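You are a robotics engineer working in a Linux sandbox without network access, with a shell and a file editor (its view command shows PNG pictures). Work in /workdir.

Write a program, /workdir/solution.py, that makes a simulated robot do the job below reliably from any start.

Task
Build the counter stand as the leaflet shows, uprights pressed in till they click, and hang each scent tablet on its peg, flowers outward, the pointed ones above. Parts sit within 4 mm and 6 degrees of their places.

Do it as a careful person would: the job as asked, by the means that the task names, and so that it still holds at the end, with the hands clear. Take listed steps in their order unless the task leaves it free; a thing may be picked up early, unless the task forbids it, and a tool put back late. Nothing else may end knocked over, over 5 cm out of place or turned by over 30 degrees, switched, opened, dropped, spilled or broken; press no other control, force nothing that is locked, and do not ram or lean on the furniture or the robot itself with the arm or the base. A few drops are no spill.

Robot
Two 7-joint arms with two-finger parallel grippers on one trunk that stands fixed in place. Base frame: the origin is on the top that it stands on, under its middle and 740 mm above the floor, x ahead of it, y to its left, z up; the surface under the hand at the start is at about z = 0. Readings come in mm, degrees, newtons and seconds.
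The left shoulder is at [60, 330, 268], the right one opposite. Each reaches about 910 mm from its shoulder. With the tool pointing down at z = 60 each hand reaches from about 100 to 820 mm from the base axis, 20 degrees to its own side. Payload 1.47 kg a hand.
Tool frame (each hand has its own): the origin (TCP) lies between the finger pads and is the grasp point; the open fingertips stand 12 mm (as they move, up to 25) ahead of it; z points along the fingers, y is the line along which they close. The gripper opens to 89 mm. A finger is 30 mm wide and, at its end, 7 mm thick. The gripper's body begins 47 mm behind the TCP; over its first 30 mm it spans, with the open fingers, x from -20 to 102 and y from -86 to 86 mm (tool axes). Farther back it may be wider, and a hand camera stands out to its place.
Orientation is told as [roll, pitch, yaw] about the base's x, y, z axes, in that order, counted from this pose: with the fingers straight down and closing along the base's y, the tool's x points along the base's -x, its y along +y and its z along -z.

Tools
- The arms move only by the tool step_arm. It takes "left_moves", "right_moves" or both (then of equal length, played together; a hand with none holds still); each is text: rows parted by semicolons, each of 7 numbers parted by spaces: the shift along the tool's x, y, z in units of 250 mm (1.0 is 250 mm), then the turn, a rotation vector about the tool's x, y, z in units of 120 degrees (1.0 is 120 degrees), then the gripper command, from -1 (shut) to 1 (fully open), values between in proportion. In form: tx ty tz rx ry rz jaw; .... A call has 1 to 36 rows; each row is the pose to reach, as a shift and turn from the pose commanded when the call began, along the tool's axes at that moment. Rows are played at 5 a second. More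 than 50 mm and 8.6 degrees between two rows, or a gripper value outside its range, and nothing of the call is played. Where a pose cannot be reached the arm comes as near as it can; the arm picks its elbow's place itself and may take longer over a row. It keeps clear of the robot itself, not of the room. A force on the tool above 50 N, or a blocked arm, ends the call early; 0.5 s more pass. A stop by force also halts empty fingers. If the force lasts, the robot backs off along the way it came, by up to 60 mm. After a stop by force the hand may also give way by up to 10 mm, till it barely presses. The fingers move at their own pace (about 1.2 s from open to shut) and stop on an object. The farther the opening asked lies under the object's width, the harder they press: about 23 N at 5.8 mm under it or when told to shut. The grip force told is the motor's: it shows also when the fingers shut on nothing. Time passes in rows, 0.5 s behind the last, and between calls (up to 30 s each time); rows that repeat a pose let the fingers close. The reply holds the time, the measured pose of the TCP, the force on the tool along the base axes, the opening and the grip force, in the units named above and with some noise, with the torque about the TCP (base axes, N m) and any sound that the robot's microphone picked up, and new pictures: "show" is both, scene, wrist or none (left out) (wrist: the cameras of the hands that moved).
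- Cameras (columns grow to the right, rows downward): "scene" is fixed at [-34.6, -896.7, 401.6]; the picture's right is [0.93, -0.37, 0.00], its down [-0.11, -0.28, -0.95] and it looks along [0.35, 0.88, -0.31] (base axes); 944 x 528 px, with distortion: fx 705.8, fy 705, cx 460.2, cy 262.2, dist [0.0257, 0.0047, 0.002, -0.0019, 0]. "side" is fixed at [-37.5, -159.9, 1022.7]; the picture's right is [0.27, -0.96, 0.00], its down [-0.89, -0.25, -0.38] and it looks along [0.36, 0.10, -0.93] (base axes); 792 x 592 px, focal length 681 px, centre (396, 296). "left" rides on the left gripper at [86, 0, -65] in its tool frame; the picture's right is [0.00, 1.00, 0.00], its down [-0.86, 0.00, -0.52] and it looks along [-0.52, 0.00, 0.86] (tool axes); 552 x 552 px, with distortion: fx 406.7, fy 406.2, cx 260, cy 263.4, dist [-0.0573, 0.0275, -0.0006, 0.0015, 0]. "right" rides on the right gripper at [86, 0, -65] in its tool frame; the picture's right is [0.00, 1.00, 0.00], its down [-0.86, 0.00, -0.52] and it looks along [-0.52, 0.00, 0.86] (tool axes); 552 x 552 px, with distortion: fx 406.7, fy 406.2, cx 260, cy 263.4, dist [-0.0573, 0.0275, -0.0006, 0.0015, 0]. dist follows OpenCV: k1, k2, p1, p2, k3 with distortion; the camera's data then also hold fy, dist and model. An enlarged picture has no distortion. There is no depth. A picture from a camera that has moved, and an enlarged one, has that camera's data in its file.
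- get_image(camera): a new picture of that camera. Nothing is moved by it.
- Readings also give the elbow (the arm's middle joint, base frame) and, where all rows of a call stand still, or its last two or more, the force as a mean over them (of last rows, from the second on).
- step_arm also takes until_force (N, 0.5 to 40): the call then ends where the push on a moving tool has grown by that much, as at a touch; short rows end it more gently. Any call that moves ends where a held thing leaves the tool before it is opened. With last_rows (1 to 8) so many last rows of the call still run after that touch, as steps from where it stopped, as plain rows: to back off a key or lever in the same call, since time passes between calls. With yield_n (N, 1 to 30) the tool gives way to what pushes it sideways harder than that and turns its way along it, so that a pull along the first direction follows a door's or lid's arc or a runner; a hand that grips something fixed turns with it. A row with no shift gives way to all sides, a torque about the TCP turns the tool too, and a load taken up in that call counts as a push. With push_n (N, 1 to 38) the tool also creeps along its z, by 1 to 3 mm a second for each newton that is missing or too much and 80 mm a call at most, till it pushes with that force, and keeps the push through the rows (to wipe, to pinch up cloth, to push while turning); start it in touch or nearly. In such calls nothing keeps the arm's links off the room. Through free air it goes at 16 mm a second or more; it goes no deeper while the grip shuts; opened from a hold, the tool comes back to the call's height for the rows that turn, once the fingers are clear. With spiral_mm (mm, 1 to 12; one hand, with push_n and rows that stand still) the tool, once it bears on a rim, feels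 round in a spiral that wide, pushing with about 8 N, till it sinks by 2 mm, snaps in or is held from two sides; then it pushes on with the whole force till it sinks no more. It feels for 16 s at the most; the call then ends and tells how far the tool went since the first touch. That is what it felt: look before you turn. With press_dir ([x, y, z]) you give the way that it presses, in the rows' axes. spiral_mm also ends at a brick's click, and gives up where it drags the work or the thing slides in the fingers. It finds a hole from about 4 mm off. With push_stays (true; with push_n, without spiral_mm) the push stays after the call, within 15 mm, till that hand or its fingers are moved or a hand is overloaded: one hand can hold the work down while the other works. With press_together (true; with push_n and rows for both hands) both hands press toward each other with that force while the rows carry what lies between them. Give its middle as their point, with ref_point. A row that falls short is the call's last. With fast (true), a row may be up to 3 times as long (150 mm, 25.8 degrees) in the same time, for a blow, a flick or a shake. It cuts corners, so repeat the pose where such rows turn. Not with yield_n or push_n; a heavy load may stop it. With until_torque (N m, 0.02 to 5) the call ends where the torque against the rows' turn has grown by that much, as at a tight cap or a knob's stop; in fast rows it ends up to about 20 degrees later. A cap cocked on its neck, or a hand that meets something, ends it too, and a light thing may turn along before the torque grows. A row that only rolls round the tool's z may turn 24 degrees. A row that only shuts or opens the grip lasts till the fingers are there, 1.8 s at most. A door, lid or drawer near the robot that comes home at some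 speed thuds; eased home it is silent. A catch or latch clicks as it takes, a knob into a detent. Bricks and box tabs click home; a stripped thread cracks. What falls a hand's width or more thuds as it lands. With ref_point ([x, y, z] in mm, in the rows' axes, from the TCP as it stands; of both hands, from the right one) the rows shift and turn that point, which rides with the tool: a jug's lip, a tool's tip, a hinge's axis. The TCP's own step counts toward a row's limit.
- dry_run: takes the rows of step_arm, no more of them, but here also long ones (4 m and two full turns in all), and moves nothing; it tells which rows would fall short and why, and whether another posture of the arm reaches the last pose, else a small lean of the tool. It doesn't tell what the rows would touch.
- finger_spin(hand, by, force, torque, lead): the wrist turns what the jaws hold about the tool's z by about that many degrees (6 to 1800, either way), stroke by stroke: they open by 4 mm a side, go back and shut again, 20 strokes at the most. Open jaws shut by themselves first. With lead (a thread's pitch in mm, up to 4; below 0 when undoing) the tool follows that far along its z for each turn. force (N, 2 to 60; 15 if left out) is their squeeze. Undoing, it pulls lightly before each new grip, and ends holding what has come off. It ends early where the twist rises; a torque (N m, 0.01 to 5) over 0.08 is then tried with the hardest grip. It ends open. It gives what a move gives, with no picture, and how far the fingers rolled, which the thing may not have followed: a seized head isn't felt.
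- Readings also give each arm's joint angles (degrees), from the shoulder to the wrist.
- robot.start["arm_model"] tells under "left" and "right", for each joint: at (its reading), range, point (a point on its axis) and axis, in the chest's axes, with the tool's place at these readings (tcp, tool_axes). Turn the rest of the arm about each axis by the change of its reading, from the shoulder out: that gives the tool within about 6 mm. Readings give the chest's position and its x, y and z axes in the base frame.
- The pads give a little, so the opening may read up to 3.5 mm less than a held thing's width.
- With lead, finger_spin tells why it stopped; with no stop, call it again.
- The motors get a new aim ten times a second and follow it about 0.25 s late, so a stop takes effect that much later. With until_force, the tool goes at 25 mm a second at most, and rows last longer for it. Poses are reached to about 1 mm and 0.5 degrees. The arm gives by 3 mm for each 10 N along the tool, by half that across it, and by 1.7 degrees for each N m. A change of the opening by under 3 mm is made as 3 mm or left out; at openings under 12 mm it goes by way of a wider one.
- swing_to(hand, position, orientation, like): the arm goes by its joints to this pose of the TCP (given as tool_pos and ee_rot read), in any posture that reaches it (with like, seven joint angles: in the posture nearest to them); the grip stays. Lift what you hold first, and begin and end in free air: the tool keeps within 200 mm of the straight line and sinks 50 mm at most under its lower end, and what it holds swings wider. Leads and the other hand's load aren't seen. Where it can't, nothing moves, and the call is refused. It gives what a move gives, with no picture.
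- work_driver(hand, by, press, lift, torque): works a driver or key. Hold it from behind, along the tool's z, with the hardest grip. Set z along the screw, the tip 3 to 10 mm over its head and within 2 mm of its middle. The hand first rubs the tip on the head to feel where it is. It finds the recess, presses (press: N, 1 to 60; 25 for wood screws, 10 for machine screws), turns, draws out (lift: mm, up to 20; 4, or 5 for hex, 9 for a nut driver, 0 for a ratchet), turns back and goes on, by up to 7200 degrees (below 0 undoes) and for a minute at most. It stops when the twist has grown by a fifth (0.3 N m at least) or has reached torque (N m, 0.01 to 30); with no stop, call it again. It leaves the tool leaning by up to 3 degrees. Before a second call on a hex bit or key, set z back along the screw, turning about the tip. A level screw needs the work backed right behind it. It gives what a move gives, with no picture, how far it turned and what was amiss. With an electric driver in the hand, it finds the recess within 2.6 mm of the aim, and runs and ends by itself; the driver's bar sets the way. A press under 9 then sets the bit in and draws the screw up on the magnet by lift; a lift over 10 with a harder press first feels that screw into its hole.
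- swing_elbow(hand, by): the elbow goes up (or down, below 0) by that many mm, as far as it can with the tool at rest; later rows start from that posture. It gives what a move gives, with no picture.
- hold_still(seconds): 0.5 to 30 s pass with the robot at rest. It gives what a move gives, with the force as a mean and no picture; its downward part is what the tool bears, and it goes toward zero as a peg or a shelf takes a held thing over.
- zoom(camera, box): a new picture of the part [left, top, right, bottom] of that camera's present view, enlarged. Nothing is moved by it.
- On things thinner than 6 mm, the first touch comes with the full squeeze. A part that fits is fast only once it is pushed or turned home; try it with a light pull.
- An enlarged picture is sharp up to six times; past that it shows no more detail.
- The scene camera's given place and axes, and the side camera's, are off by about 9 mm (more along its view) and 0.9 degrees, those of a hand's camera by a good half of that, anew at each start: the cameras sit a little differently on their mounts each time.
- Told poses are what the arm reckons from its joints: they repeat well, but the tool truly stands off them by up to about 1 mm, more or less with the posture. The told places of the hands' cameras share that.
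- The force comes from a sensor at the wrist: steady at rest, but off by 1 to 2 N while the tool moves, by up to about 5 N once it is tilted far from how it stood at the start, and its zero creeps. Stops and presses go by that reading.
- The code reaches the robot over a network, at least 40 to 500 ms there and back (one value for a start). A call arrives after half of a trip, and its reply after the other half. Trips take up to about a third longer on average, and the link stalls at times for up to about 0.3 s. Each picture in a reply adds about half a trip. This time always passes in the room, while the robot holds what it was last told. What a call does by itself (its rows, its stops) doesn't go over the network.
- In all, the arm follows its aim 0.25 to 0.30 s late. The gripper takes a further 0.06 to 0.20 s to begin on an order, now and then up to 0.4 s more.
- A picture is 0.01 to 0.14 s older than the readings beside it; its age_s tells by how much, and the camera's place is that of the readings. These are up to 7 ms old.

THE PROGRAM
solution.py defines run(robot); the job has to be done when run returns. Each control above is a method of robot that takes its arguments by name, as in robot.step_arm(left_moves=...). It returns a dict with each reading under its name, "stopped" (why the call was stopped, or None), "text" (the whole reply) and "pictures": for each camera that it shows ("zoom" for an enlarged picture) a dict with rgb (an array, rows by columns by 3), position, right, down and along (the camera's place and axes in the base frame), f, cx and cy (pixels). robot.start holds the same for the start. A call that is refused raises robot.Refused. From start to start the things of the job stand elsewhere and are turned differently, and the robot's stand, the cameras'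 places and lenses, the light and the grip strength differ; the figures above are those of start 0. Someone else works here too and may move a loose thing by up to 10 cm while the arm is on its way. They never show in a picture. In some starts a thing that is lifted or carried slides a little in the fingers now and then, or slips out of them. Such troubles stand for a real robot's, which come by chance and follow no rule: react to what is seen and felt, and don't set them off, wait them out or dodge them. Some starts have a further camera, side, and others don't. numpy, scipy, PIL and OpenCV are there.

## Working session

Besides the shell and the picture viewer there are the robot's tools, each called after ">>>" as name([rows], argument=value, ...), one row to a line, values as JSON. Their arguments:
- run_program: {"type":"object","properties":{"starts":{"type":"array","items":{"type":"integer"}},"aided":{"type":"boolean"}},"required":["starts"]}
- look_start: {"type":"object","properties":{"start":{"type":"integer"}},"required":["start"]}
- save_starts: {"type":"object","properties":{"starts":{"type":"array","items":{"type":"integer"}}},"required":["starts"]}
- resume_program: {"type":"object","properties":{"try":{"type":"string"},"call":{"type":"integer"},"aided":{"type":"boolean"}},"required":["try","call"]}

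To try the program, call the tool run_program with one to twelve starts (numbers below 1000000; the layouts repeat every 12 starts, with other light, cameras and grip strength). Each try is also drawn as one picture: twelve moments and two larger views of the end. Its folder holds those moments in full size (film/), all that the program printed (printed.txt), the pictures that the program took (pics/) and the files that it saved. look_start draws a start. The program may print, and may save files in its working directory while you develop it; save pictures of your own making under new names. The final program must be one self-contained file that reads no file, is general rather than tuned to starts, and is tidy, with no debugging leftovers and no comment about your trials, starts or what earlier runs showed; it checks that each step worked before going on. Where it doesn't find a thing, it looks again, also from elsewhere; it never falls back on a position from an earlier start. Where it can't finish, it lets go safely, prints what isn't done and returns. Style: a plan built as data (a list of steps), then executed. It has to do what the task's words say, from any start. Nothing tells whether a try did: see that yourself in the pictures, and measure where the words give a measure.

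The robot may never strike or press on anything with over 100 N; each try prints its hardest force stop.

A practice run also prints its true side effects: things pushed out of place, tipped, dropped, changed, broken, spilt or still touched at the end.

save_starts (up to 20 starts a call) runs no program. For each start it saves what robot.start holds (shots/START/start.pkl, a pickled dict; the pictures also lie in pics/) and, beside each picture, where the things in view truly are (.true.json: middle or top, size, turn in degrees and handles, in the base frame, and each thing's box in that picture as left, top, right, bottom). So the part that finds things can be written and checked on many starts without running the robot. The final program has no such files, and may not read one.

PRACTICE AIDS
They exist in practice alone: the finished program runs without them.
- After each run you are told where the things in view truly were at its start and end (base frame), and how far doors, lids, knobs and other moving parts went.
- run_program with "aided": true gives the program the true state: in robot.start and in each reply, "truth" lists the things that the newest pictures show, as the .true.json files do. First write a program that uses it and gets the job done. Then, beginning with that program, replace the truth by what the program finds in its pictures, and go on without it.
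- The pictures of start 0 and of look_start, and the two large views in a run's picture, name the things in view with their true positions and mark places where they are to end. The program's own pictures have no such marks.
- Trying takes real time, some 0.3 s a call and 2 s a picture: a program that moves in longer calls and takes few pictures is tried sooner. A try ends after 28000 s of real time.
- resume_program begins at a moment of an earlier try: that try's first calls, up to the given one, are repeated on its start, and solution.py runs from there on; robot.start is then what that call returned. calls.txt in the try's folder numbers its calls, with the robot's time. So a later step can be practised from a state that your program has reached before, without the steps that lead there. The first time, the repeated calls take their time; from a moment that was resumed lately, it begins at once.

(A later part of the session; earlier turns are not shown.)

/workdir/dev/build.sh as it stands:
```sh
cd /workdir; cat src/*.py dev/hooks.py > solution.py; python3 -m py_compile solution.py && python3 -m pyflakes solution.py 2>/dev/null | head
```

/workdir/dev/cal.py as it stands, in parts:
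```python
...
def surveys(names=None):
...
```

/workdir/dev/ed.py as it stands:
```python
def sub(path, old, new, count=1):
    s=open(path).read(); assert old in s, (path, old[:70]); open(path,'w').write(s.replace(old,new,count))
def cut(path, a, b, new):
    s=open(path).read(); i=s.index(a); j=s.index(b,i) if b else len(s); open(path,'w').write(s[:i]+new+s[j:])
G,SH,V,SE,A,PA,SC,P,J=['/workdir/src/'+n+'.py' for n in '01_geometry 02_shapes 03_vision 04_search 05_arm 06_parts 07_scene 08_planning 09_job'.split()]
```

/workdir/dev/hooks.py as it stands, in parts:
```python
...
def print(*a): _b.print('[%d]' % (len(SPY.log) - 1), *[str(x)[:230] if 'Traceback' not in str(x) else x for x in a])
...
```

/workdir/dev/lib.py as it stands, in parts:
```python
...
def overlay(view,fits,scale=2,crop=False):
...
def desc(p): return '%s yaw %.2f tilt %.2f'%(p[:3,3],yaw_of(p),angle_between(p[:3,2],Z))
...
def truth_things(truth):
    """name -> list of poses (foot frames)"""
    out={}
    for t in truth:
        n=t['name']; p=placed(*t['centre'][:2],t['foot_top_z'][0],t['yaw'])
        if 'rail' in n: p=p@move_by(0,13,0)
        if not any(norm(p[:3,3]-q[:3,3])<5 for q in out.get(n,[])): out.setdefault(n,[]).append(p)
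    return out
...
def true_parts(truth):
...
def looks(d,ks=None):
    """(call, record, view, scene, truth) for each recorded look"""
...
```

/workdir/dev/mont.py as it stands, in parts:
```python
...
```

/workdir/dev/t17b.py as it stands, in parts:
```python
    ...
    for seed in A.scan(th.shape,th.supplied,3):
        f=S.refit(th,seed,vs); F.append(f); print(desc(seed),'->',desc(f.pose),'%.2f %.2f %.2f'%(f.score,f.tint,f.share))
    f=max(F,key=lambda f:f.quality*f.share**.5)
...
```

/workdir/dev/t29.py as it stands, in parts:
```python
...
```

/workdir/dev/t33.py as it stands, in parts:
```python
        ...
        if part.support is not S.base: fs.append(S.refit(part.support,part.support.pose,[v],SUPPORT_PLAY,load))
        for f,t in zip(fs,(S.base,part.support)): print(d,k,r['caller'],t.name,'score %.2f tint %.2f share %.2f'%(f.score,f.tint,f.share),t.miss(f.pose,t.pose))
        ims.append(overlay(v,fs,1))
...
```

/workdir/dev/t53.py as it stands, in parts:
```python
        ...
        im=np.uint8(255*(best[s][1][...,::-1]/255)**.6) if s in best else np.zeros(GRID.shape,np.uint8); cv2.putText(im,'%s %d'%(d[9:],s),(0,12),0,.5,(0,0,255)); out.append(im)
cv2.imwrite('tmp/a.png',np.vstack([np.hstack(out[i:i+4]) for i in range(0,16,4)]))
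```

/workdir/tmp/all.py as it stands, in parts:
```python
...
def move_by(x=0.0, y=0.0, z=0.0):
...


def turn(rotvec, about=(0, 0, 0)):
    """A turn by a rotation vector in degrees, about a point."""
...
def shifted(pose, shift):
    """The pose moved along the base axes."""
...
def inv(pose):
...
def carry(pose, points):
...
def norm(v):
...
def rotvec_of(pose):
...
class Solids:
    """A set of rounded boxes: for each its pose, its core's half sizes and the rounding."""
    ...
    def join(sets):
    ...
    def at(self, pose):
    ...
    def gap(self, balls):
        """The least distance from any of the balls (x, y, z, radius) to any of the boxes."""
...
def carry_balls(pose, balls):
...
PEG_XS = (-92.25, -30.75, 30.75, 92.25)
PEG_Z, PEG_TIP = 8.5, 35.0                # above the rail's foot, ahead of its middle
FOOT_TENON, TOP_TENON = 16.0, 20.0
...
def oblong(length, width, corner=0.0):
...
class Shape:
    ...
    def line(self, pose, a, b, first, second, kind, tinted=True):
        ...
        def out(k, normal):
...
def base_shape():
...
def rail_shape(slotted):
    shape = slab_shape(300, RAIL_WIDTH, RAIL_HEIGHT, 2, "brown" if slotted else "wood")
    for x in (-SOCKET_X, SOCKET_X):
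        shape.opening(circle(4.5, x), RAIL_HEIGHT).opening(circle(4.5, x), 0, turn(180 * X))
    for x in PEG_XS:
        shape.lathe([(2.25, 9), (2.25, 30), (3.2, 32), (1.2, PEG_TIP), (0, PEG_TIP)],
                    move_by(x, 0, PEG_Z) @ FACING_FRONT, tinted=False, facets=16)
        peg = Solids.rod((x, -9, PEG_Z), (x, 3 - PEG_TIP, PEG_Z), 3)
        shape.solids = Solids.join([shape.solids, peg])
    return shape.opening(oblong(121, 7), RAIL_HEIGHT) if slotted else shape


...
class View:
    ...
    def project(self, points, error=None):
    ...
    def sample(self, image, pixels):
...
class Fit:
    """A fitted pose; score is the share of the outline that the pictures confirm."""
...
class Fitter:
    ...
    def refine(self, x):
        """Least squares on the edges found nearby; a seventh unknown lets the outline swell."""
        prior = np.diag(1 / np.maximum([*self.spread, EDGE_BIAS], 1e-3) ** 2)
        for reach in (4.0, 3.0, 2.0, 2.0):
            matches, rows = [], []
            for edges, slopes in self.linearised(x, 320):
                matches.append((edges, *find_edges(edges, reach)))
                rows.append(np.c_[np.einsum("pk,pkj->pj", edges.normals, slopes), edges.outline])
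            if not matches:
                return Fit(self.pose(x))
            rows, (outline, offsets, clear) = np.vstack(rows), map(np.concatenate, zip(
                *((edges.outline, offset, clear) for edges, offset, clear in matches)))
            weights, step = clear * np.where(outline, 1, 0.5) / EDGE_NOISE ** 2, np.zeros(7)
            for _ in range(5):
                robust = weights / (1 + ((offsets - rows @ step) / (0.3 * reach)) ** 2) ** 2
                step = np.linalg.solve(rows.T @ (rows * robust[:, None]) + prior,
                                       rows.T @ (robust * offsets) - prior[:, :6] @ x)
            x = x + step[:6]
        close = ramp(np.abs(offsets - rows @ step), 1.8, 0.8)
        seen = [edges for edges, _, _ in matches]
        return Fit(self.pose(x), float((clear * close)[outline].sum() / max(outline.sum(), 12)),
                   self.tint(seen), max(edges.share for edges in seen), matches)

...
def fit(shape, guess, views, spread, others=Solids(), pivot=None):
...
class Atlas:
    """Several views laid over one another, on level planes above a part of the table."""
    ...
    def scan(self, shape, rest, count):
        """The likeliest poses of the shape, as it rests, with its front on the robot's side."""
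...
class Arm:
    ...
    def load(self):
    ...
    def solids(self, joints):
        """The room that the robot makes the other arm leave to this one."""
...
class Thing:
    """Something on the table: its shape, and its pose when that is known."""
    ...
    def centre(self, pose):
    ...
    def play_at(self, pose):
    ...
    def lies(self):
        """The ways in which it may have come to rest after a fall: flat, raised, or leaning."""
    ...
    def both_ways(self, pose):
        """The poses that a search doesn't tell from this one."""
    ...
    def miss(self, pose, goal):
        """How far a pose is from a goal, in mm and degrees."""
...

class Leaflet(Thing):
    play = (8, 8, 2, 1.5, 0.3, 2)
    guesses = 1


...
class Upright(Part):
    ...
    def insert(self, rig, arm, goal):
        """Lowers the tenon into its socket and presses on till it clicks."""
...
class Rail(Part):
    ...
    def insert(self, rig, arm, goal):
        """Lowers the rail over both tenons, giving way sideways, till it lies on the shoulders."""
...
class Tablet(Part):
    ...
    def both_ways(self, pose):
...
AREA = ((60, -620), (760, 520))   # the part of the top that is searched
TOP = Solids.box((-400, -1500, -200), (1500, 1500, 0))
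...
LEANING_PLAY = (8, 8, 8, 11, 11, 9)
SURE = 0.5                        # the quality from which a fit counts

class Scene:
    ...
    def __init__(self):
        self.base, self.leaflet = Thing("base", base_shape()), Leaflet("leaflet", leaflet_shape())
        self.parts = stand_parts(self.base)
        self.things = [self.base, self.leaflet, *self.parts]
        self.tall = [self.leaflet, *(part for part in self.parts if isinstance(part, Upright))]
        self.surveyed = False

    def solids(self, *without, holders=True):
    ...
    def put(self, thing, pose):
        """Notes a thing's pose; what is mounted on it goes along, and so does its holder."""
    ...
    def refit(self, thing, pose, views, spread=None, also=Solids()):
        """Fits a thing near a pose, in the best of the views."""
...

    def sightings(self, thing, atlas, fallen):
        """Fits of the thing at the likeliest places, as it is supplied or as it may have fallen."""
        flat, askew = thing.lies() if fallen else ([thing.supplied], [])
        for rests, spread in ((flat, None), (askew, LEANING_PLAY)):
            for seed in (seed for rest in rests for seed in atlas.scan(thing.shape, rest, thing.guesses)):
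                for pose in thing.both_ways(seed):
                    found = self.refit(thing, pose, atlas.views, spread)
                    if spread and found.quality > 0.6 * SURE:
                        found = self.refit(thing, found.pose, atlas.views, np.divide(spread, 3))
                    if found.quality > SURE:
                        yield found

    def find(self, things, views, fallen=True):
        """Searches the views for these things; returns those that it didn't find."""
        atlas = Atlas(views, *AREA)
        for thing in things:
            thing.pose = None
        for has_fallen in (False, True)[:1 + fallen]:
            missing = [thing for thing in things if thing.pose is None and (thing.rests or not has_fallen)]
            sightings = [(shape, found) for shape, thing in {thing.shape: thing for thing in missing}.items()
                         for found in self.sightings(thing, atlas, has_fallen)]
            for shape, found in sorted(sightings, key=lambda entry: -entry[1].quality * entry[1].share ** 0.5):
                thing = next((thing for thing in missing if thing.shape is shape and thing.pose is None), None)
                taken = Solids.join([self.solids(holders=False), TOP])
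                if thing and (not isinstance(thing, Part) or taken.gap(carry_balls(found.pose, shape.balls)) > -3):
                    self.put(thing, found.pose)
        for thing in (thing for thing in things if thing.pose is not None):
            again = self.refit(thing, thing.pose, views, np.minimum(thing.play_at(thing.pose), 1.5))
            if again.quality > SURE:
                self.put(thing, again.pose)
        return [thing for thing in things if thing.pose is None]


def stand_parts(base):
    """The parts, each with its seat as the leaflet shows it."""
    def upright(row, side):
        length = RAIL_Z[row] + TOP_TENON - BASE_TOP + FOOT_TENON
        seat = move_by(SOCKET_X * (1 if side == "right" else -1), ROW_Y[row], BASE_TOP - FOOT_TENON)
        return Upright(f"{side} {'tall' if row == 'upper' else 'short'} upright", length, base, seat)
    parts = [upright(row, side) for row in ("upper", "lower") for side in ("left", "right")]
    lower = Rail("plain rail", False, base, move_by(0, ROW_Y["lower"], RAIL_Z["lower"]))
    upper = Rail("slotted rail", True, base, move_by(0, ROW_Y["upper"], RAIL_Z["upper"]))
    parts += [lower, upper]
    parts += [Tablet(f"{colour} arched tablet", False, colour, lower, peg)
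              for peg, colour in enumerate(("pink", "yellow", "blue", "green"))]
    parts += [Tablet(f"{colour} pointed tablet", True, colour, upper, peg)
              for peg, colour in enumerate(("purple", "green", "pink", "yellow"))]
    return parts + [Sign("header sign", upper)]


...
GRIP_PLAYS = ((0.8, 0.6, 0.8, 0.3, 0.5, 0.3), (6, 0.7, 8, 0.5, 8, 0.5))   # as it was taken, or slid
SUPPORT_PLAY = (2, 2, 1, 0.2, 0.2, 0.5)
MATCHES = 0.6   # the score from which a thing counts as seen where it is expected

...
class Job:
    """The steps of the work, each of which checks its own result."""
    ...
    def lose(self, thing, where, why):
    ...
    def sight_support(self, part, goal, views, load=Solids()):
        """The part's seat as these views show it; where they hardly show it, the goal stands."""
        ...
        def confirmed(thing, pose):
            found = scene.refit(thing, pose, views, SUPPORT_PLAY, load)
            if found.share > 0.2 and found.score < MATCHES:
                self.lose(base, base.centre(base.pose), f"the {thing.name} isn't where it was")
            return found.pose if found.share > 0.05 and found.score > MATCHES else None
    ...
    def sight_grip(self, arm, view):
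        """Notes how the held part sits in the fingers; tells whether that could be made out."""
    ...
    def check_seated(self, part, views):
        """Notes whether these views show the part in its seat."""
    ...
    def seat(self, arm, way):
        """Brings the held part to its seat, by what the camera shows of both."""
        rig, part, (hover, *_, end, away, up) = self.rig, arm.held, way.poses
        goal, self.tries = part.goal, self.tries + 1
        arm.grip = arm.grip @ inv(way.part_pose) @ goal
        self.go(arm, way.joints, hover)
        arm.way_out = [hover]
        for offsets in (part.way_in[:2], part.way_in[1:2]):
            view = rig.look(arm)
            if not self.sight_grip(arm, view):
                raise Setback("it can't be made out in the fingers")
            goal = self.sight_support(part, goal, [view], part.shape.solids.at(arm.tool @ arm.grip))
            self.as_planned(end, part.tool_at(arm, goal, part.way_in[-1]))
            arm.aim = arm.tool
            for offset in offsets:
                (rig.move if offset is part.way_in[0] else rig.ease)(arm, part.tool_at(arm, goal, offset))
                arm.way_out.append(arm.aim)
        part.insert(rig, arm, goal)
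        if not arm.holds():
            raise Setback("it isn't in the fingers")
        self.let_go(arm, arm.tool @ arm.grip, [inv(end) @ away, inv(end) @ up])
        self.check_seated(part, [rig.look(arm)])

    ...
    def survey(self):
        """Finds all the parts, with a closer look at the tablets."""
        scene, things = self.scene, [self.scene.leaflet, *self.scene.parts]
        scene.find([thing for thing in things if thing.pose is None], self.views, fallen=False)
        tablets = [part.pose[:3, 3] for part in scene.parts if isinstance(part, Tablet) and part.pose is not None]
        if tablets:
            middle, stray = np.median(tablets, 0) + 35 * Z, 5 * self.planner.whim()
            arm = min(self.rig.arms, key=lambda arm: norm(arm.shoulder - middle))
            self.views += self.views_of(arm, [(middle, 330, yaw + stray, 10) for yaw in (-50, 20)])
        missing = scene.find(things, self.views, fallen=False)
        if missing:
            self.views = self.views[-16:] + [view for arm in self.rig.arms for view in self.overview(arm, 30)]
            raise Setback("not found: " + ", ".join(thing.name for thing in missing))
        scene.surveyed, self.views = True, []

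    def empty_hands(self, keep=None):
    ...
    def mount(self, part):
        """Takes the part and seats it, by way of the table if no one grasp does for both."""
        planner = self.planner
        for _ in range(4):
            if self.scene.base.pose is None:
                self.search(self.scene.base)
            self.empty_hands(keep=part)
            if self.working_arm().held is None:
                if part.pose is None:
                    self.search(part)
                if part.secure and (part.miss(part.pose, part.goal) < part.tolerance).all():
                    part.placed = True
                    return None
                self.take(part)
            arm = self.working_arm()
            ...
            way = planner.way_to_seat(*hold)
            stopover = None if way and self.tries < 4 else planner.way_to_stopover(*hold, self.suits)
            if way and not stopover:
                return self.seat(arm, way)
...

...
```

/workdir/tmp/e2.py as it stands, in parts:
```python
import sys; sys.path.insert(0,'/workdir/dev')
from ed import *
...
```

```bash
cd /workdir; export OMP_NUM_THREADS=1; cat > tmp/e3.py <<'EOF'
import sys; sys.path.insert(0,'/workdir/dev')
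from ed import *
cut(SC,"    def sightings(","def stand_parts(",'''    def sightings(self, thing, atlas, fallen):
        """Fits of the thing at the likeliest free places, as it is supplied or as it may have fallen."""
        flat, askew = thing.lies() if fallen else ([thing.supplied], [])
        for rests, leaning in ((flat, False), (askew, True)):
            for seed in (seed for rest in rests for seed in atlas.scan(thing.shape, rest, thing.guesses)):
                play = np.array(LEANING_PLAY if leaning else thing.play_at(seed))
                for pose in thing.both_ways(seed):
                    found = self.refit(thing, pose, atlas.views, play * (1, 1, 1, 1, 1, 1 if leaning else 3))
                    if found.quality > 0.6 * SURE:
                        yield self.refit(thing, found.pose, atlas.views, play / 2)

    def has_room(self, thing, pose):
        taken = Solids.join([self.solids(thing, holders=False), TOP])
        return not isinstance(thing, Part) or taken.gap(carry_balls(pose, thing.shape.balls)) > -3

    def find(self, things, views, fallen=True):
        """Searches the views for these things, the plainest first; returns those that it didn't find."""
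        atlas = Atlas(views, *AREA)
        for thing in things:
            thing.pose = None
        for has_fallen, least in ((False, PLAIN), (False, SURE), (True, SURE))[:2 + fallen]:
            missing = [thing for thing in things if thing.pose is None and (thing.rests or not has_fallen)]
            sightings = [(shape, found) for shape, thing in {thing.shape: thing for thing in missing}.items()
                         for found in self.sightings(thing, atlas, has_fallen) if found.quality > least]
            for shape, found in sorted(sightings, key=lambda entry: -entry[1].quality * entry[1].share ** 0.5):
                thing = next((thing for thing in missing if thing.shape is shape and thing.pose is None), None)
                if thing and self.has_room(thing, found.pose):
                    self.put(thing, found.pose)
        for thing in (thing for thing in things if thing.pose is not None):
            again = self.refit(thing, thing.pose, views, np.minimum(thing.play_at(thing.pose), 1.5))
            if again.quality > SURE:
                self.put(thing, again.pose)
        return [thing for thing in things if thing.pose is None]


''')
sub(SC,"SURE = 0.5                        # the quality from which a fit counts","SURE, PLAIN = 0.5, 0.77           # the qualities from which a fit counts, and is beyond doubt")
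sub(SC,"at the likeliest free places","at the likeliest places")
EOF
python3 tmp/e3.py; cat > dev/t58.py <<'EOF'
from cal import *
for d,S,views,close,truth in surveys(sys.argv[1:]):
    t=time.process_time(); P=true_parts(truth); things=[S.leaflet,*S.parts]
    def report():
        o=''
        for p in S.parts:
            if p.pose is None: o+=' MISS %s;'%p.name; continue
            e=min((p.miss(p.pose,q) for n,_,q in P if all(w in p.name for w in n.split())),key=lambda e:e[0])
            if e[0]>3 or e[1]>4: o+=' %s %.0f/%.0f;'%(p.name,*e)
        return o+(' NOLEAF' if S.leaflet.pose is None else '')
    S.find(S.tall,views[:8],fallen=False)
    S.find([t for t in things if t.pose is None],views,fallen=False); a=report()
    S.find(things,views+close,fallen=False)
    print(d[4:],'first:',a,'\n     then:',report(),'%.0fs'%(time.process_time()-t),flush=True)
EOF
python3 dev/t58.py 8 104 100 105 106 107 96 > tmp/o1.txt & python3 dev/t58.py 3 108 109 110 113 114 119 > tmp/o2.txt; wait; cat tmp/o1.txt tmp/o2.txt
```

```text
start8 first:  
     then:  60s
start100 first:  
     then:  69s
start104 first:  left short upright 3/2; 
     then:  left tall upright 4/2; right tall upright 4/2; 78s
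start105 first:  
     then:  77s
start106 first:  
     then:  64s
start107 first:  
     then:  61s
start96 first:  
     then:  66s
start3 first:  
     then:  64s
start108 first:  
     then:  62s
start109 first:  MISS green arched tablet; green pointed tablet 108/1; 
     then:  81s
start110 first:  
     then:  68s
start113 first:  
     then:  68s
start114 first:  
     then:  81s
start119 first:  purple pointed tablet 362/1; 
     then:  63s
```

```bash
cd /workdir; export OMP_NUM_THREADS=1; cat > dev/t59.py <<'EOF'
from cal import *
for d,S,views,close,truth in surveys(['119']):
    S.find(S.tall,views[:8],fallen=False); p=S.parts[10]; atlas=Atlas(views,*AREA); print('leaflet',S.leaflet.pose is not None and desc(S.leaflet.pose))
    F=list(S.sightings(p,atlas,False))
    for f in F: print(desc(f.pose),'%.2f %.2f %.2f'%(f.score,f.tint,f.share),len(f.matches),[len(m[1]) for m in f.matches],S.has_room(p,f.pose))
    f=max(F,key=lambda f:f.pose[0,3])
    cv2.imwrite('tmp/a.png',np.hstack([overlay(m[0].view,[f],1) for m in f.matches]))
EOF
python3 dev/t59.py
```

```text
leaflet [526.25 -91.78   2.2 ] yaw -91.89 tilt 0.41
[ 209.53 -551.8     6.02] yaw -95.44 tilt 0.15 0.69 0.86 0.75 1 [63] True
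[ 148.81 -194.16    6.03] yaw -93.87 tilt 0.06 0.69 0.60 0.75 3 [58, 58, 64] True
[ 262.71 -548.87    6.  ] yaw -94.67 tilt 0.06 0.59 0.76 0.75 1 [68] True
```

View /workdir/tmp/a.png

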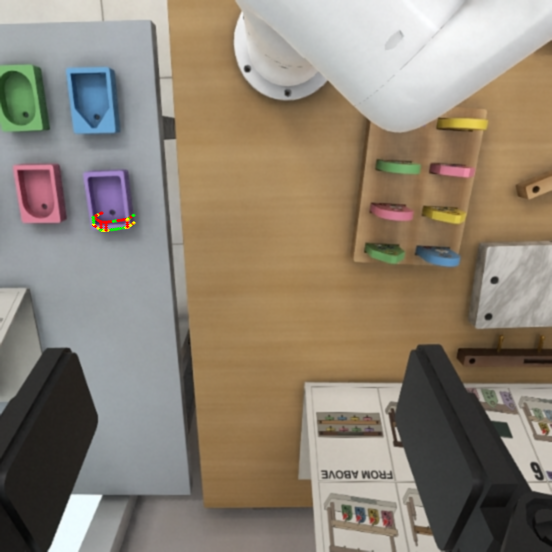

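```bash
cd /workdir; export OMP_NUM_THREADS=1; cat > tmp/e4.py <<'EOF'
import sys; sys.path.insert(0,'/workdir/dev')
from ed import *
sub(SC,'''                         for found in self.sightings(thing, atlas, has_fallen) if found.quality > least]
''','''                         for found in self.sightings(thing, atlas, has_fallen)
                         if found.quality > least + 0.22 * (len(found.matches) < 2)]
''')
EOF
python3 tmp/e4.py; cat > dev/t60.py <<'EOF'
# the job's sightings on recorded looks
from lib import *
class R: pass
for d in sys.argv[1:]:
  start=pickle.load(open(glob.glob(f'/workdir/runs/{d}*')[0]+'/log.pkl','rb'))[0][2]; n=0
  for k,r,v,S,truth in looks(d):
    if r['caller']!='seat': continue
    rb=R(); rb.start=start; job=Job(rb); job.scene=S; arm=job.rig.arms[r['arm']=='right']; p=S.by[r['part']]; n+=1
    if S.base.pose is None: continue
    try:
        if r['held']:
            arm.held,arm.grip,arm.tool,arm.width,arm.pinch=p,r['grip'],r['tool'],r['width'],r['width']
            if not job.sight_grip(arm,v): print(d,k,p.name,'grip unseen')
            elif norm(rotvec_of(inv(arm.grip)@r['grip']))>5: print(d,k,p.name,'grip turned',rotvec_of(arm.grip@inv(r['grip'])).round())
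            g0=p.goal; g=job.sight_support(p,g0,[v],p.shape.solids.at(arm.tool@arm.grip)); e=(inv(g0)@g)[:3,3]
            if norm(e)>3: print(d,k,p.name,'goal moved',e.round(1))
        else:
            p.secure=True; job.check_seated(p,[v])
    except Setback as e: print(d,k,p.name,'SETBACK',e)
  print(d,n,'looks',flush=True)
EOF
python3 dev/t60.py 016_start108 011_start96 011_start104 > tmp/o1.txt & python3 dev/t60.py 016_start114 011_start105 011_start106 010_start8 010_start3 > tmp/o2.txt; wait; cat tmp/o1.txt tmp/o2.txt
```

```text
016_start108 624 purple pointed tablet grip turned [ -68.   -0. -167.]
016_start108 846 green pointed tablet SETBACK the slotted rail isn't where it was
016_start108 893 green pointed tablet SETBACK the slotted rail isn't where it was
016_start108 916 green pointed tablet SETBACK the base isn't where it was
016_start108 102 looks
011_start96 135 right short upright SETBACK the base isn't where it was
011_start96 23 looks
011_start104 117 left tall upright goal moved [-2.7 -1.7 -0.2]
011_start104 318 green arched tablet SETBACK the plain rail isn't where it was
011_start104 32 looks
016_start114 1064 green arched tablet goal moved [ 0.8 -3.1 -0.5]
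016_start114 1147 green pointed tablet grip turned [ -46.   -0. -174.]
016_start114 1216 pink pointed tablet SETBACK the slotted rail isn't where it was
016_start114 1223 pink pointed tablet SETBACK the slotted rail isn't where it was
016_start114 1230 pink pointed tablet SETBACK the slotted rail isn't where it was
016_start114 1255 pink pointed tablet goal moved [ 0.3 -3.2 -0.2]
016_start114 1283 yellow pointed tablet grip turned [ 46.   0. 174.]
016_start114 1283 yellow pointed tablet goal moved [1.  3.8 0.6]
016_start114 1389 yellow pointed tablet goal moved [ 1.9 -2.3  0.2]
016_start114 1414 yellow pointed tablet goal moved [ 1.5 -2.7 -0.4]
016_start114 73 looks
011_start105 148 right short upright SETBACK the base isn't where it was
011_start105 187 right short upright SETBACK the base isn't where it was
011_start105 29 looks
011_start106 24 looks
010_start8 0 looks
010_start3 18 looks
```

```bash
cd /workdir; export OMP_NUM_THREADS=1; cat > dev/t40.py <<'EOF'
# t40.py RUN:call ...   overlays of the fits of a look
from lib import *
ims=[]
for a in sys.argv[1:]:
  d,k=a.split(':')
  for k,r,v,S,truth in looks(d,[int(k)]):
    part=S.by[r['part']] if r['part'] else None; fs=[]; load=Solids()
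    if r['held']:
        part=S.by[r['held']]
        for sp in GRIP_PLAYS:
            f=fit(part.shape,v.tool@r['grip'],[v],sp,S.solids(holders=False),v.tool)
            e=inv(v.tool)@f.pose; print(k,'grip score %.2f tint %.2f share %.2f'%(f.score,f.tint,f.share),(e-r['grip'])[:3,3],rotvec_of(e@inv(r['grip'])))
        fs.append(f); load=part.shape.solids.at(r['tool']@r['grip'])
    elif part and part.pose is not None:
        f=S.refit(part,part.pose,[v]); fs.append(f); print(k,part.name,'score %.2f tint %.2f share %.2f'%(f.score,f.tint,f.share),desc(part.pose),'->',desc(f.pose),part.miss(f.pose,part.pose))
        if truth: t=min(truth,key=lambda t:norm(np.array(t['centre'])-part.centre(f.pose))); print('    truth',t['name'],t['centre'],t['yaw'],t['foot_top_z'])
    if r['caller']=='seat':
        for t in {S.base,part.support}:
            f=S.refit(t,t.pose,[v],SUPPORT_PLAY,load); fs.append(f); print(k,t.name,'score %.2f tint %.2f share %.2f'%(f.score,f.tint,f.share),(f.pose-t.pose)[:3,3],rotvec_of(f.pose@inv(t.pose)))
    im=overlay(v,fs,1); cv2.putText(im,str(k),(5,20),0,.7,(0,0,255),2); ims.append(im)
while len(ims)%3: ims.append(ims[0]*0)
cv2.imwrite('tmp/a.png',np.vstack([np.hstack(ims[i:i+3]) for i in range(0,len(ims),3)]))
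EOF
python3 dev/t40.py 016_start108:846 016_start108:916 011_start96:135 011_start104:318 016_start114:1216 011_start105:148
```

```text
846 grip score 0.84 tint 0.08 share 0.51 [ 1.03 -0.71  1.89] [ 0.02 -0.17 -0.03]
846 grip score 0.82 tint 0.08 share 0.51 [ 0.07 -0.73  2.62] [ 0.01 -0.43 -0.03]
846 base score 1.00 tint 0.90 share 0.31 [1.12 0.48 0.04] [0.01 0.01 0.38]
846 slotted rail score 0.57 tint 0.98 share 0.37 [0.38 0.94 0.52] [-0.01 -0.01  0.2 ]
916 grip score 0.70 tint 0.51 share 0.72 [ 1.3  -0.53  1.68] [ 0.06 -0.09  0.01]
916 grip score 0.89 tint 0.51 share 0.72 [ 1.26 -0.62  1.89] [-0.13 -0.24 -0.05]
916 slotted rail score 0.70 tint 0.97 share 0.40 [-1.86  0.64 -1.26] [0.01 0.07 0.34]
916 base score 0.58 tint 0.78 share 0.31 [-1.36 -0.02  0.01] [ 0.   -0.    0.32]
135 grip score 0.77 tint 0.72 share 0.39 [-0.34 -0.06 -0.44] [-0.02 -0.05  0.  ]
135 grip score 0.75 tint 0.70 share 0.40 [-0.43 -0.05 -0.6 ] [-0.03 -0.26  0.  ]
135 base score 0.21 tint 0.40 share 0.23 [-1.02 -2.16 -0.02] [ 0.01 -0.   -0.03]
318 grip score 0.94 tint 0.75 share 0.76 [-0.96 -0.21 -0.4 ] [ 0.04 -0.09 -0.02]
318 grip score 0.95 tint 0.77 share 0.77 [-1.23 -0.2  -0.11] [ 0.06  0.56 -0.07]
318 plain rail score 0.50 tint 0.90 share 0.50 [ 0.38 -1.88 -0.18] [ 0.07 -0.03 -0.2 ]
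318 base score 0.99 tint 0.94 share 0.44 [ 0.04 -0.69  0.08] [ 0.05 -0.   -0.22]
1216 grip score 0.85 tint 0.35 share 0.53 [-0.33 -0.79 -0.8 ] [-0.03  0.15 -0.02]
1216 grip score 0.86 tint 0.35 share 0.53 [-1.49 -0.93  0.43] [ 0.07  1.71 -0.07]
1216 base score 0.88 tint 0.88 share 0.28 [-1.54 -0.58  0.07] [-0.01 -0.   -0.15]
1216 slotted rail score 0.56 tint 0.98 share 0.32 [-2.32 -1.42 -0.04] [-0.03 -0.05 -0.22]
148 grip score 0.82 tint 0.71 share 0.42 [-0.57 -0.05 -0.7 ] [-0.   -0.06  0.  ]
148 grip score 0.85 tint 0.71 share 0.42 [-0.62 -0.05 -0.73] [-0.01 -0.08  0.  ]
148 base score 0.36 tint 0.40 share 0.21 [0.16 0.66 0.09] [-0.01  0.    0.  ]
```

View /workdir/tmp/a.png

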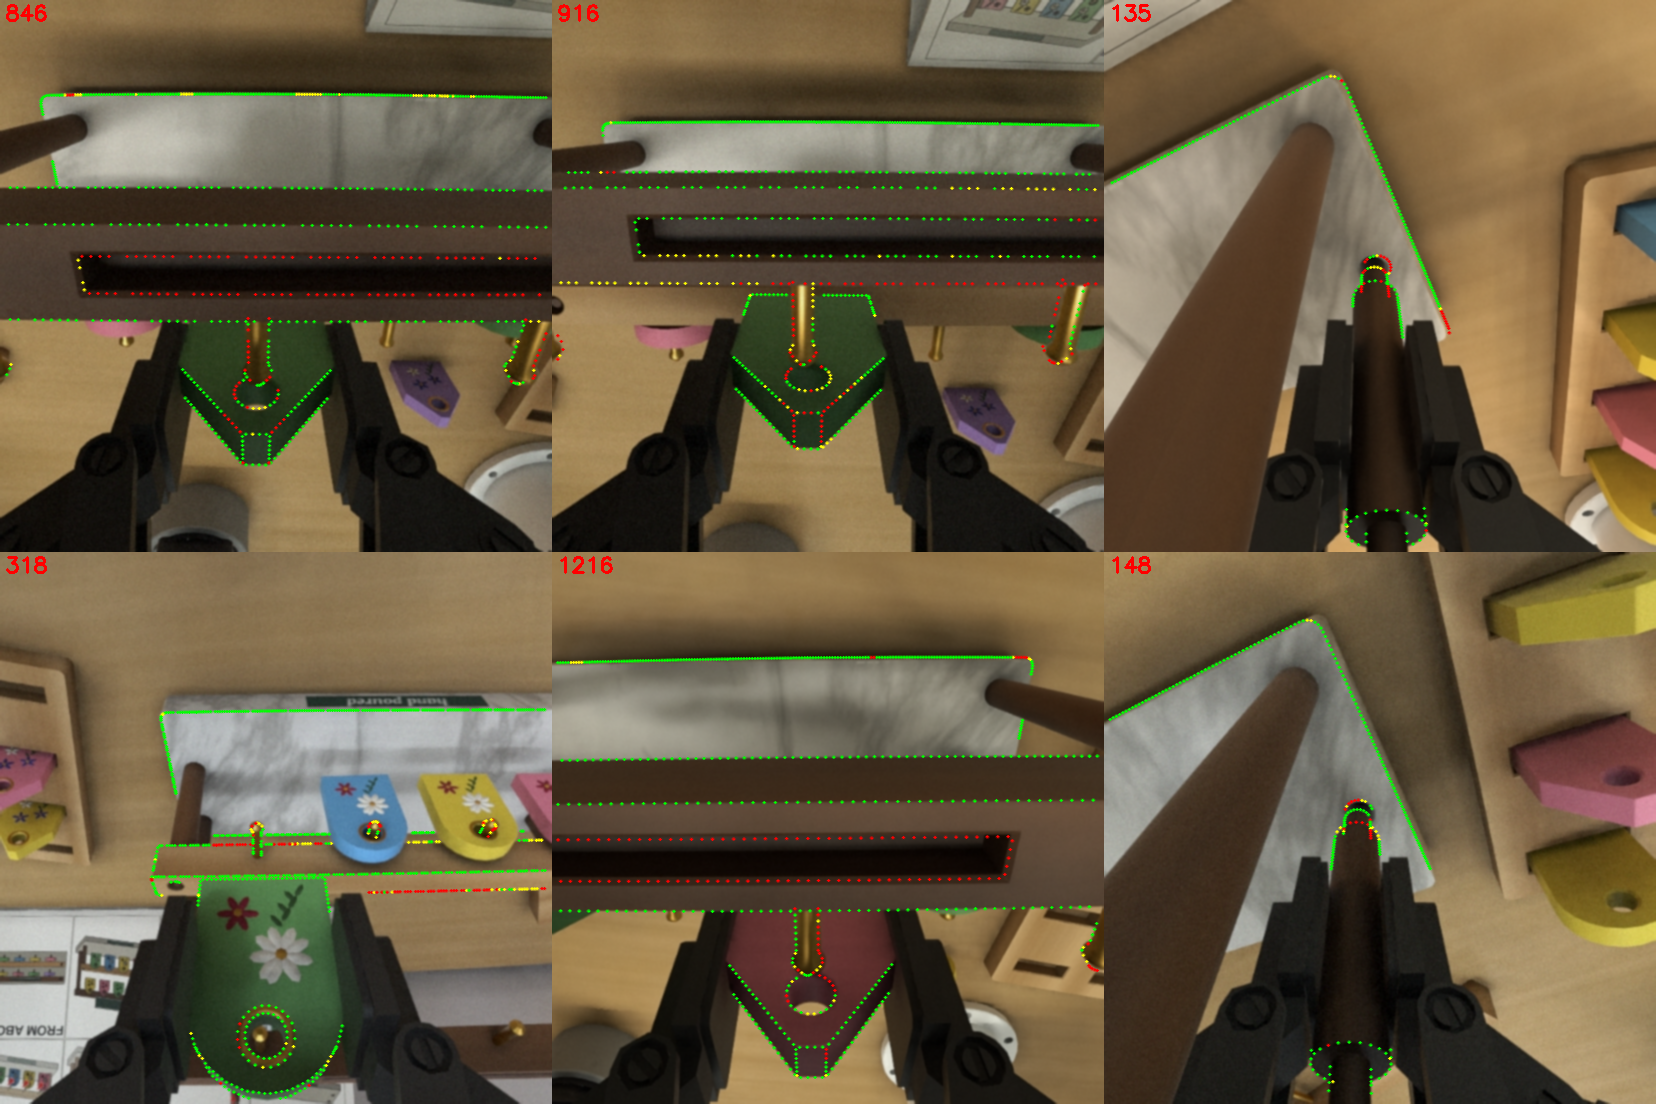

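```bash
cd /workdir; export OMP_NUM_THREADS=1; cat > dev/t61.py <<'EOF'
from lib import *
rows=[]
for d,k in (('016_start108',846),('016_start114',1216),('016_start108',916)):
  for k,r,v,S,truth in looks(d,[k]):
    p=S.by[r['held']]; f=S.refit(p.support,p.support.pose,[v],SUPPORT_PLAY,p.shape.solids.at(r['tool']@r['grip'])); x0=p.seat[0,3]
    def rect(xs,ys,z):
        g=np.dstack(np.meshgrid(xs,ys)); return v.sample(v.smooth,v.project(carry(f.pose,np.dstack([g,np.full(g.shape[:2],z)]))))
    s=np.sign(x0); a=rect(np.arange(-20,20,.08)+s*55,np.arange(14,-14,-.08),22); b=rect(np.arange(-14,14,.08)+x0,np.arange(-10,-38,-.08),PEG_Z)
    a=np.clip(a*2.2,0,255).astype(np.uint8)[...,::-1].copy(); b=np.clip(b*1.5,0,255).astype(np.uint8)[...,::-1].copy()
    for im in(a,b):
        for t in range(0,500,25):
            cv2.line(im,(t,0),(t,8),(0,255,255)); cv2.line(im,(0,t),(8,t),(0,255,255))
    cv2.line(b,(175,0),(175,25),(0,0,255)); cv2.line(a,(0,175),(25,175),(0,0,255)); cv2.line(a,(250,0),(250,25),(0,0,255))
    rows.append(np.hstack([a,b]))
cv2.imwrite('tmp/a.png',np.vstack(rows))
EOF
python3 dev/t61.py
```

```text
(no output)
```

View /workdir/tmp/a.png

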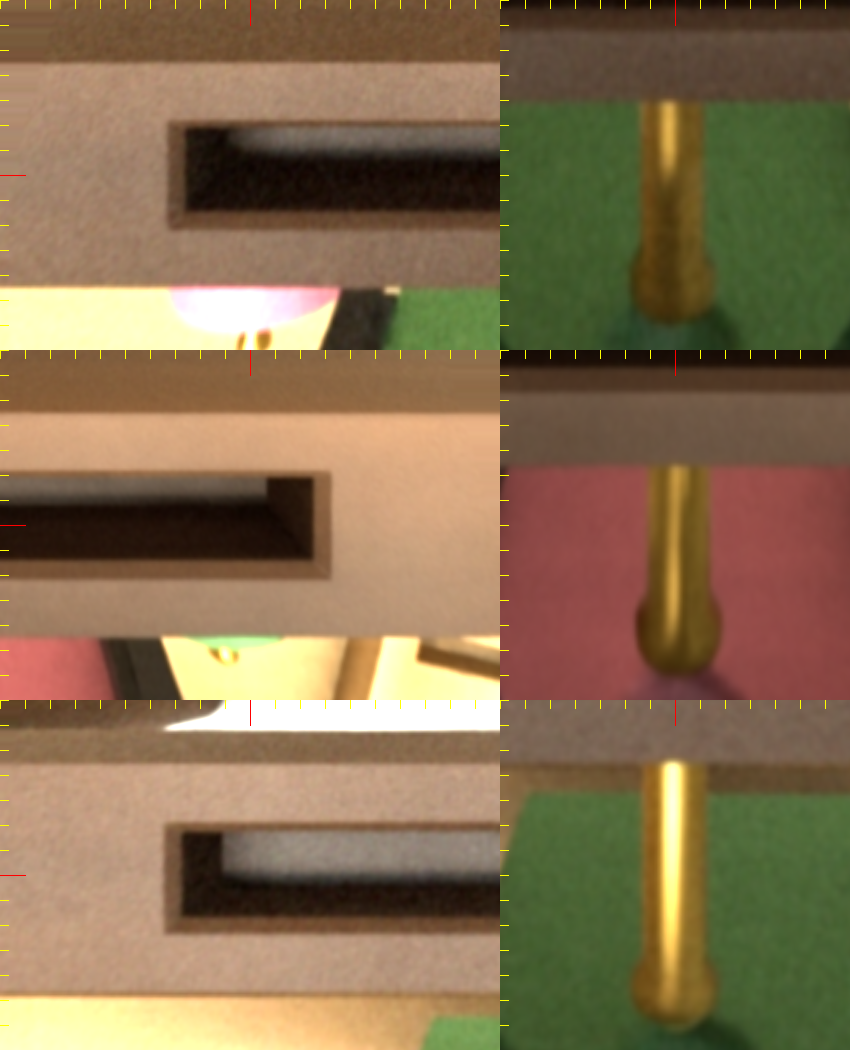

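```bash
cd /workdir; export OMP_NUM_THREADS=1; cat > tmp/e5.py <<'EOF'
import sys; sys.path.insert(0,'/workdir/dev')
from ed import *
sub(SH,"[(2.25, 9), (2.25, 30), (3.2, 32), (1.2, PEG_TIP), (0, PEG_TIP)]","[(2.5, 9), (2.5, 30.3), (3.4, 32), (3.3, 33.5), (1.6, PEG_TIP), (0, PEG_TIP)]")
sub(SH,"PEG_Z, PEG_TIP = 8.5, 35.0 ","PEG_Z, PEG_TIP = 8.5, 35.7 ")
sub(SH,"oblong(121, 7)","oblong(123.2, 8.6)")
sub(V,'''        seen = [edges for edges, _, _ in matches]
        return Fit(self.pose(x), float((clear * close)[outline].sum() / max(outline.sum(), 12)),
''','''        seen, counts = [edges for edges, _, _ in matches], np.where(outline, 1, 0.15)
        return Fit(self.pose(x), float((clear * close) @ counts / max(counts.sum(), 12)),
''')
sub(J,"            if found.share > 0.2 and found.score < MATCHES:","            if found.share > 0.2 and found.score < MISMATCHES:")
sub(J,"MATCHES = 0.6   # the score from which a thing counts as seen where it is expected","MATCHES, MISMATCHES = 0.55, 0.42   # the scores that confirm a thing where it is expected, or refute it")
EOF
python3 tmp/e5.py; cat > dev/t62.py <<'EOF'
# scores of supports, in place and displaced
from lib import *
rnd=np.random.default_rng(0); out={}
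for d in sys.argv[1:]:
  for k,r,v,S,truth in looks(d):
    if r['caller']!='seat' or S.base.pose is None: continue
    p=S.by[r['part']]; load=p.shape.solids.at(r['tool']@r['grip']) if r['held'] else Solids()
    for t in {S.base,p.support}:
        f=S.refit(t,t.pose,[v],SUPPORT_PLAY,load); a=rnd.uniform(0,7); m=rnd.uniform(15,60)
        g=S.refit(t,shifted(t.pose,(m*np.cos(a),m*np.sin(a),0)),[v],SUPPORT_PLAY,load)
        if f.share>.2: out.setdefault(t.name,[]).append((f.score,g.score))
        if f.share>.2 and f.score<.58: print(d,k,t.name,'%.2f %.2f'%(f.score,f.share))
    if r['held']:
        s=max(fit(p.shape,v.tool@r['grip'],[v],sp,S.solids(holders=False),v.tool).score for sp in GRIP_PLAYS)
        g=fit(p.shape,v.tool@turn(35*Y)@move_by(20,0,10)@r['grip'],[v],GRIP_PLAYS[0],S.solids(holders=False),v.tool).score
        out.setdefault('grip '+type(p).__name__,[]).append((s,g))
for n,a in out.items():
    a=np.array(a); print(n,len(a),'true',np.percentile(a[:,0],(0,5,25,50)),'moved',np.percentile(a[:,1],(50,75,90,100)))
EOF
python3 dev/t62.py 016_start108 011_start96 011_start104 > tmp/o1.txt & python3 dev/t62.py 016_start114 011_start105 011_start106 010_start3 > tmp/o2.txt; wait; cat tmp/o1.txt tmp/o2.txt
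```

```text
base 143 true [0.63 0.89 0.99 1.  ] moved [0.12 0.27 0.53 1.  ]
grip Upright 26 true [0.78 0.83 0.85 0.88] moved [0.19 0.24 0.3  0.35]
grip Rail 24 true [0.76 0.76 0.8  0.83] moved [0.22 0.24 0.27 0.34]
plain rail 19 true [0.63 0.75 0.86 0.9 ] moved [0.34 0.41 0.52 0.68]
grip Tablet 72 true [0.69 0.81 0.89 0.91] moved [0.22 0.28 0.33 0.36]
slotted rail 55 true [0.7  0.75 0.83 0.85] moved [0.32 0.41 0.56 0.74]
grip Sign 2 true [0.83 0.83 0.83 0.83] moved [0.32 0.33 0.34 0.34]
base 128 true [0.77 0.89 0.98 1.  ] moved [0.09 0.24 0.5  0.94]
grip Upright 50 true [0.78 0.8  0.83 0.87] moved [0.18 0.21 0.23 0.29]
grip Rail 24 true [0.75 0.8  0.89 0.9 ] moved [0.17 0.22 0.24 0.25]
plain rail 4 true [0.79 0.8  0.83 0.88] moved [0.22 0.34 0.41 0.45]
grip Tablet 37 true [0.71 0.74 0.86 0.88] moved [0.19 0.24 0.32 0.36]
slotted rail 38 true [0.66 0.74 0.77 0.84] moved [0.32 0.4  0.54 0.74]
grip Sign 5 true [0.84 0.84 0.84 0.87] moved [0.32 0.33 0.34 0.35]
```

```bash
cd /workdir; export OMP_NUM_THREADS=1; cat > tmp/e6.py <<'EOF'
import sys; sys.path.insert(0,'/workdir/dev')
from ed import *
sub(J,"found.score < MISMATCHES:","found.score < MATCHES:")
sub(J,"MATCHES, MISMATCHES = 0.55, 0.42   # the scores that confirm a thing where it is expected, or refute it","MATCHES = 0.55   # the score from which a thing counts as seen where it is expected")
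sub(PA,'''class Leaflet(Thing):''','''class Base(Thing):
    back = np.zeros(3)                # the way that its back faces, once that is known

    def oriented(self, pose, views, others):
        return pose @ turn(180 * Z) if pose[:3, 1] @ self.back < 0 else pose


class Leaflet(Thing):''')
sub(SC,'Thing("base", base_shape())','Base("base", base_shape())')
sub(J,"        scene.surveyed, self.views = True, []\n","        scene.surveyed, scene.base.back, self.views = True, scene.base.pose[:3, 1], []\n")
sub(J,'''        goal, self.tries = part.goal, self.tries + 1
''','''        base, goal, self.tries = self.scene.base, part.goal, self.tries + 1
        if self.tries == 3:
            self.lose(base, base.centre(base.pose), "the stand may have been moved")
''')
sub(J,"if way and self.tries < 4 else","if way and self.tries < 5 else")
EOF
python3 tmp/e6.py; sh dev/build.sh; python3 dev/t16.py 0 1 2 3 4 5 > tmp/o1.txt & python3 dev/t16.py 6 7 8 9 10 11 > tmp/o2.txt; wait; cat tmp/o1.txt tmp/o2.txt; python3 dev/t29.py | cut -c1-110
```

```text
008_start15: l0; l0; l0; l0; l0; l1; l1; l1; l1; l1 h64; l4; l6 h65 3s; l0 4s; l0 3s; l0; 
009_start12: l0; l0 h65; l0; l0; l1; l1; l25 STOP h65; l36 STOP h25; l1; l21 STOP h65; r14 STOP; r4; r14 STOP; l2; r0; 
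009_start13: l0; l0; l0; l0; l2 q-41; l1; r1 h65 3s; l3; l3 4s; l1 3s; l3 h65; l1 4s; l1 4s; l1 4s; r2; 
009_start14: l0; l0; l0; l0; l1; l1; r3; l4 STOP; l1; r3 q-35; r12 STOP; r2; l1 3s; l1 3s; r0; 
009_start16: l0; l0; l0; l0; l1; l1; l1; l3 h25; l1; l3; l4 q38; l6 h65; l0 3s; l0 3s; r0; 
009_start17: l0; l0; l0; l0; l0; l1; l5 STOP h25; l12 STOP h25; l1; l10 STOP h65; r14 STOP; r4; l4 h25; l0; l0; 
009_start18: l0; r0; r0; r0; r1; r0; r10 STOP; r31 STOP; r3; r13 STOP; r15 STOP; r4; r14 STOP; r4; r0; 
009_start19: l0; l0; l0; l0; l0; l0; r3; r3; r3; r3; r5; r2; r4; r2 3s; r0; 
009_start20: l0; l0; l0; l0; l0; l1; l3 3s; l3 4s; l1 4s; l1 3s; l1; l1 4s; l1 4s; l1 4s; l0; 
009_start21: l0; l0; l0; l0; l0; l1; l1; l1; l1; l1; l1 h64; l1 h25; l1; l1; l0; 
009_start22: l0; l0; l0; l0; l0; l1; l3; l1 h25 q40; l1; l4 STOP; l12 STOP; l0 4s; l0 3s; l0 4s; l0; 
009_start23: l0; l0; l0; l0; l0; l1; l3; l3 h25 q-111; l1 3s; l1; l5 h65; l1 4s; l1 4s; l1 4s; l1; 
008_start15 sign [276. 277.] -87 r 222 base [414. -17.] -96 rack yaw -105 r [286, 213, 355, 233, 182, 338, 258
009_start12 sign [214. 229.] -112 r 184 base [354. -73.] -87 rack yaw -99 r [214, 114, 269, 160, 109, 267, 164
009_start13 sign [194. 337.] -58 r 134 base [271.  79.] -113 rack yaw -75 r [349, 251, 407, 295, 241, 402, 302
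009_start14 sign [194. 248.] -103 r 157 base [360. -24.] -86 rack yaw -80 r [313, 200, 360, 261, 209, 365, 253
009_start16 sign [212. 267.] -113 r 165 base [387. -31.] -100 rack yaw -93 r [298, 207, 360, 244, 192, 351, 25
009_start17 sign [290. 265.] -86 r 239 base [367.  -5.] -84 rack yaw -85 r [226, 123, 280, 173, 122, 279, 175,
009_start18 sign [285. 128.] -79 r 302 base [ 324. -136.] -83 rack yaw -97 r [251, 128, 287, 202, 157, 302, 18
009_start19 sign [269. 267.] -96 r 218 base [371. -18.] -86 rack yaw -53 r [385, 259, 391, 345, 310, 426, 300,
009_start20 sign [364. 360.] -82 r 305 base [360.  74.] -94 rack yaw -107 r [295, 260, 376, 249, 209, 343, 294
009_start21 sign [290. 236.] -104 r 248 base [383. -17.] -93 rack yaw -97 r [339, 260, 408, 286, 235, 391, 308
009_start22 sign [327. 349.] -77 r 268 base [369.  73.] -90 rack yaw -78 r [237, 178, 310, 185, 136, 287, 218,
009_start23 sign [221. 354.] -117 r 163 base [363.  89.] -89 rack yaw -94 r [233, 223, 317, 193, 161, 278, 248
```

```bash
cd /workdir; export OMP_NUM_THREADS=1; (nohup nice -n 19 sh -c 'python3 dev/mc.py u0 0 30; python3 dev/mc.py r0 0 20; python3 dev/mc.py t0 100 60;  python3 dev/mc.py t2 0 15; python3 dev/mc.py t1 0 15' > tmp/mc_b.txt 2>&1 &) ; sleep 3; echo started
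```

```text
started
```

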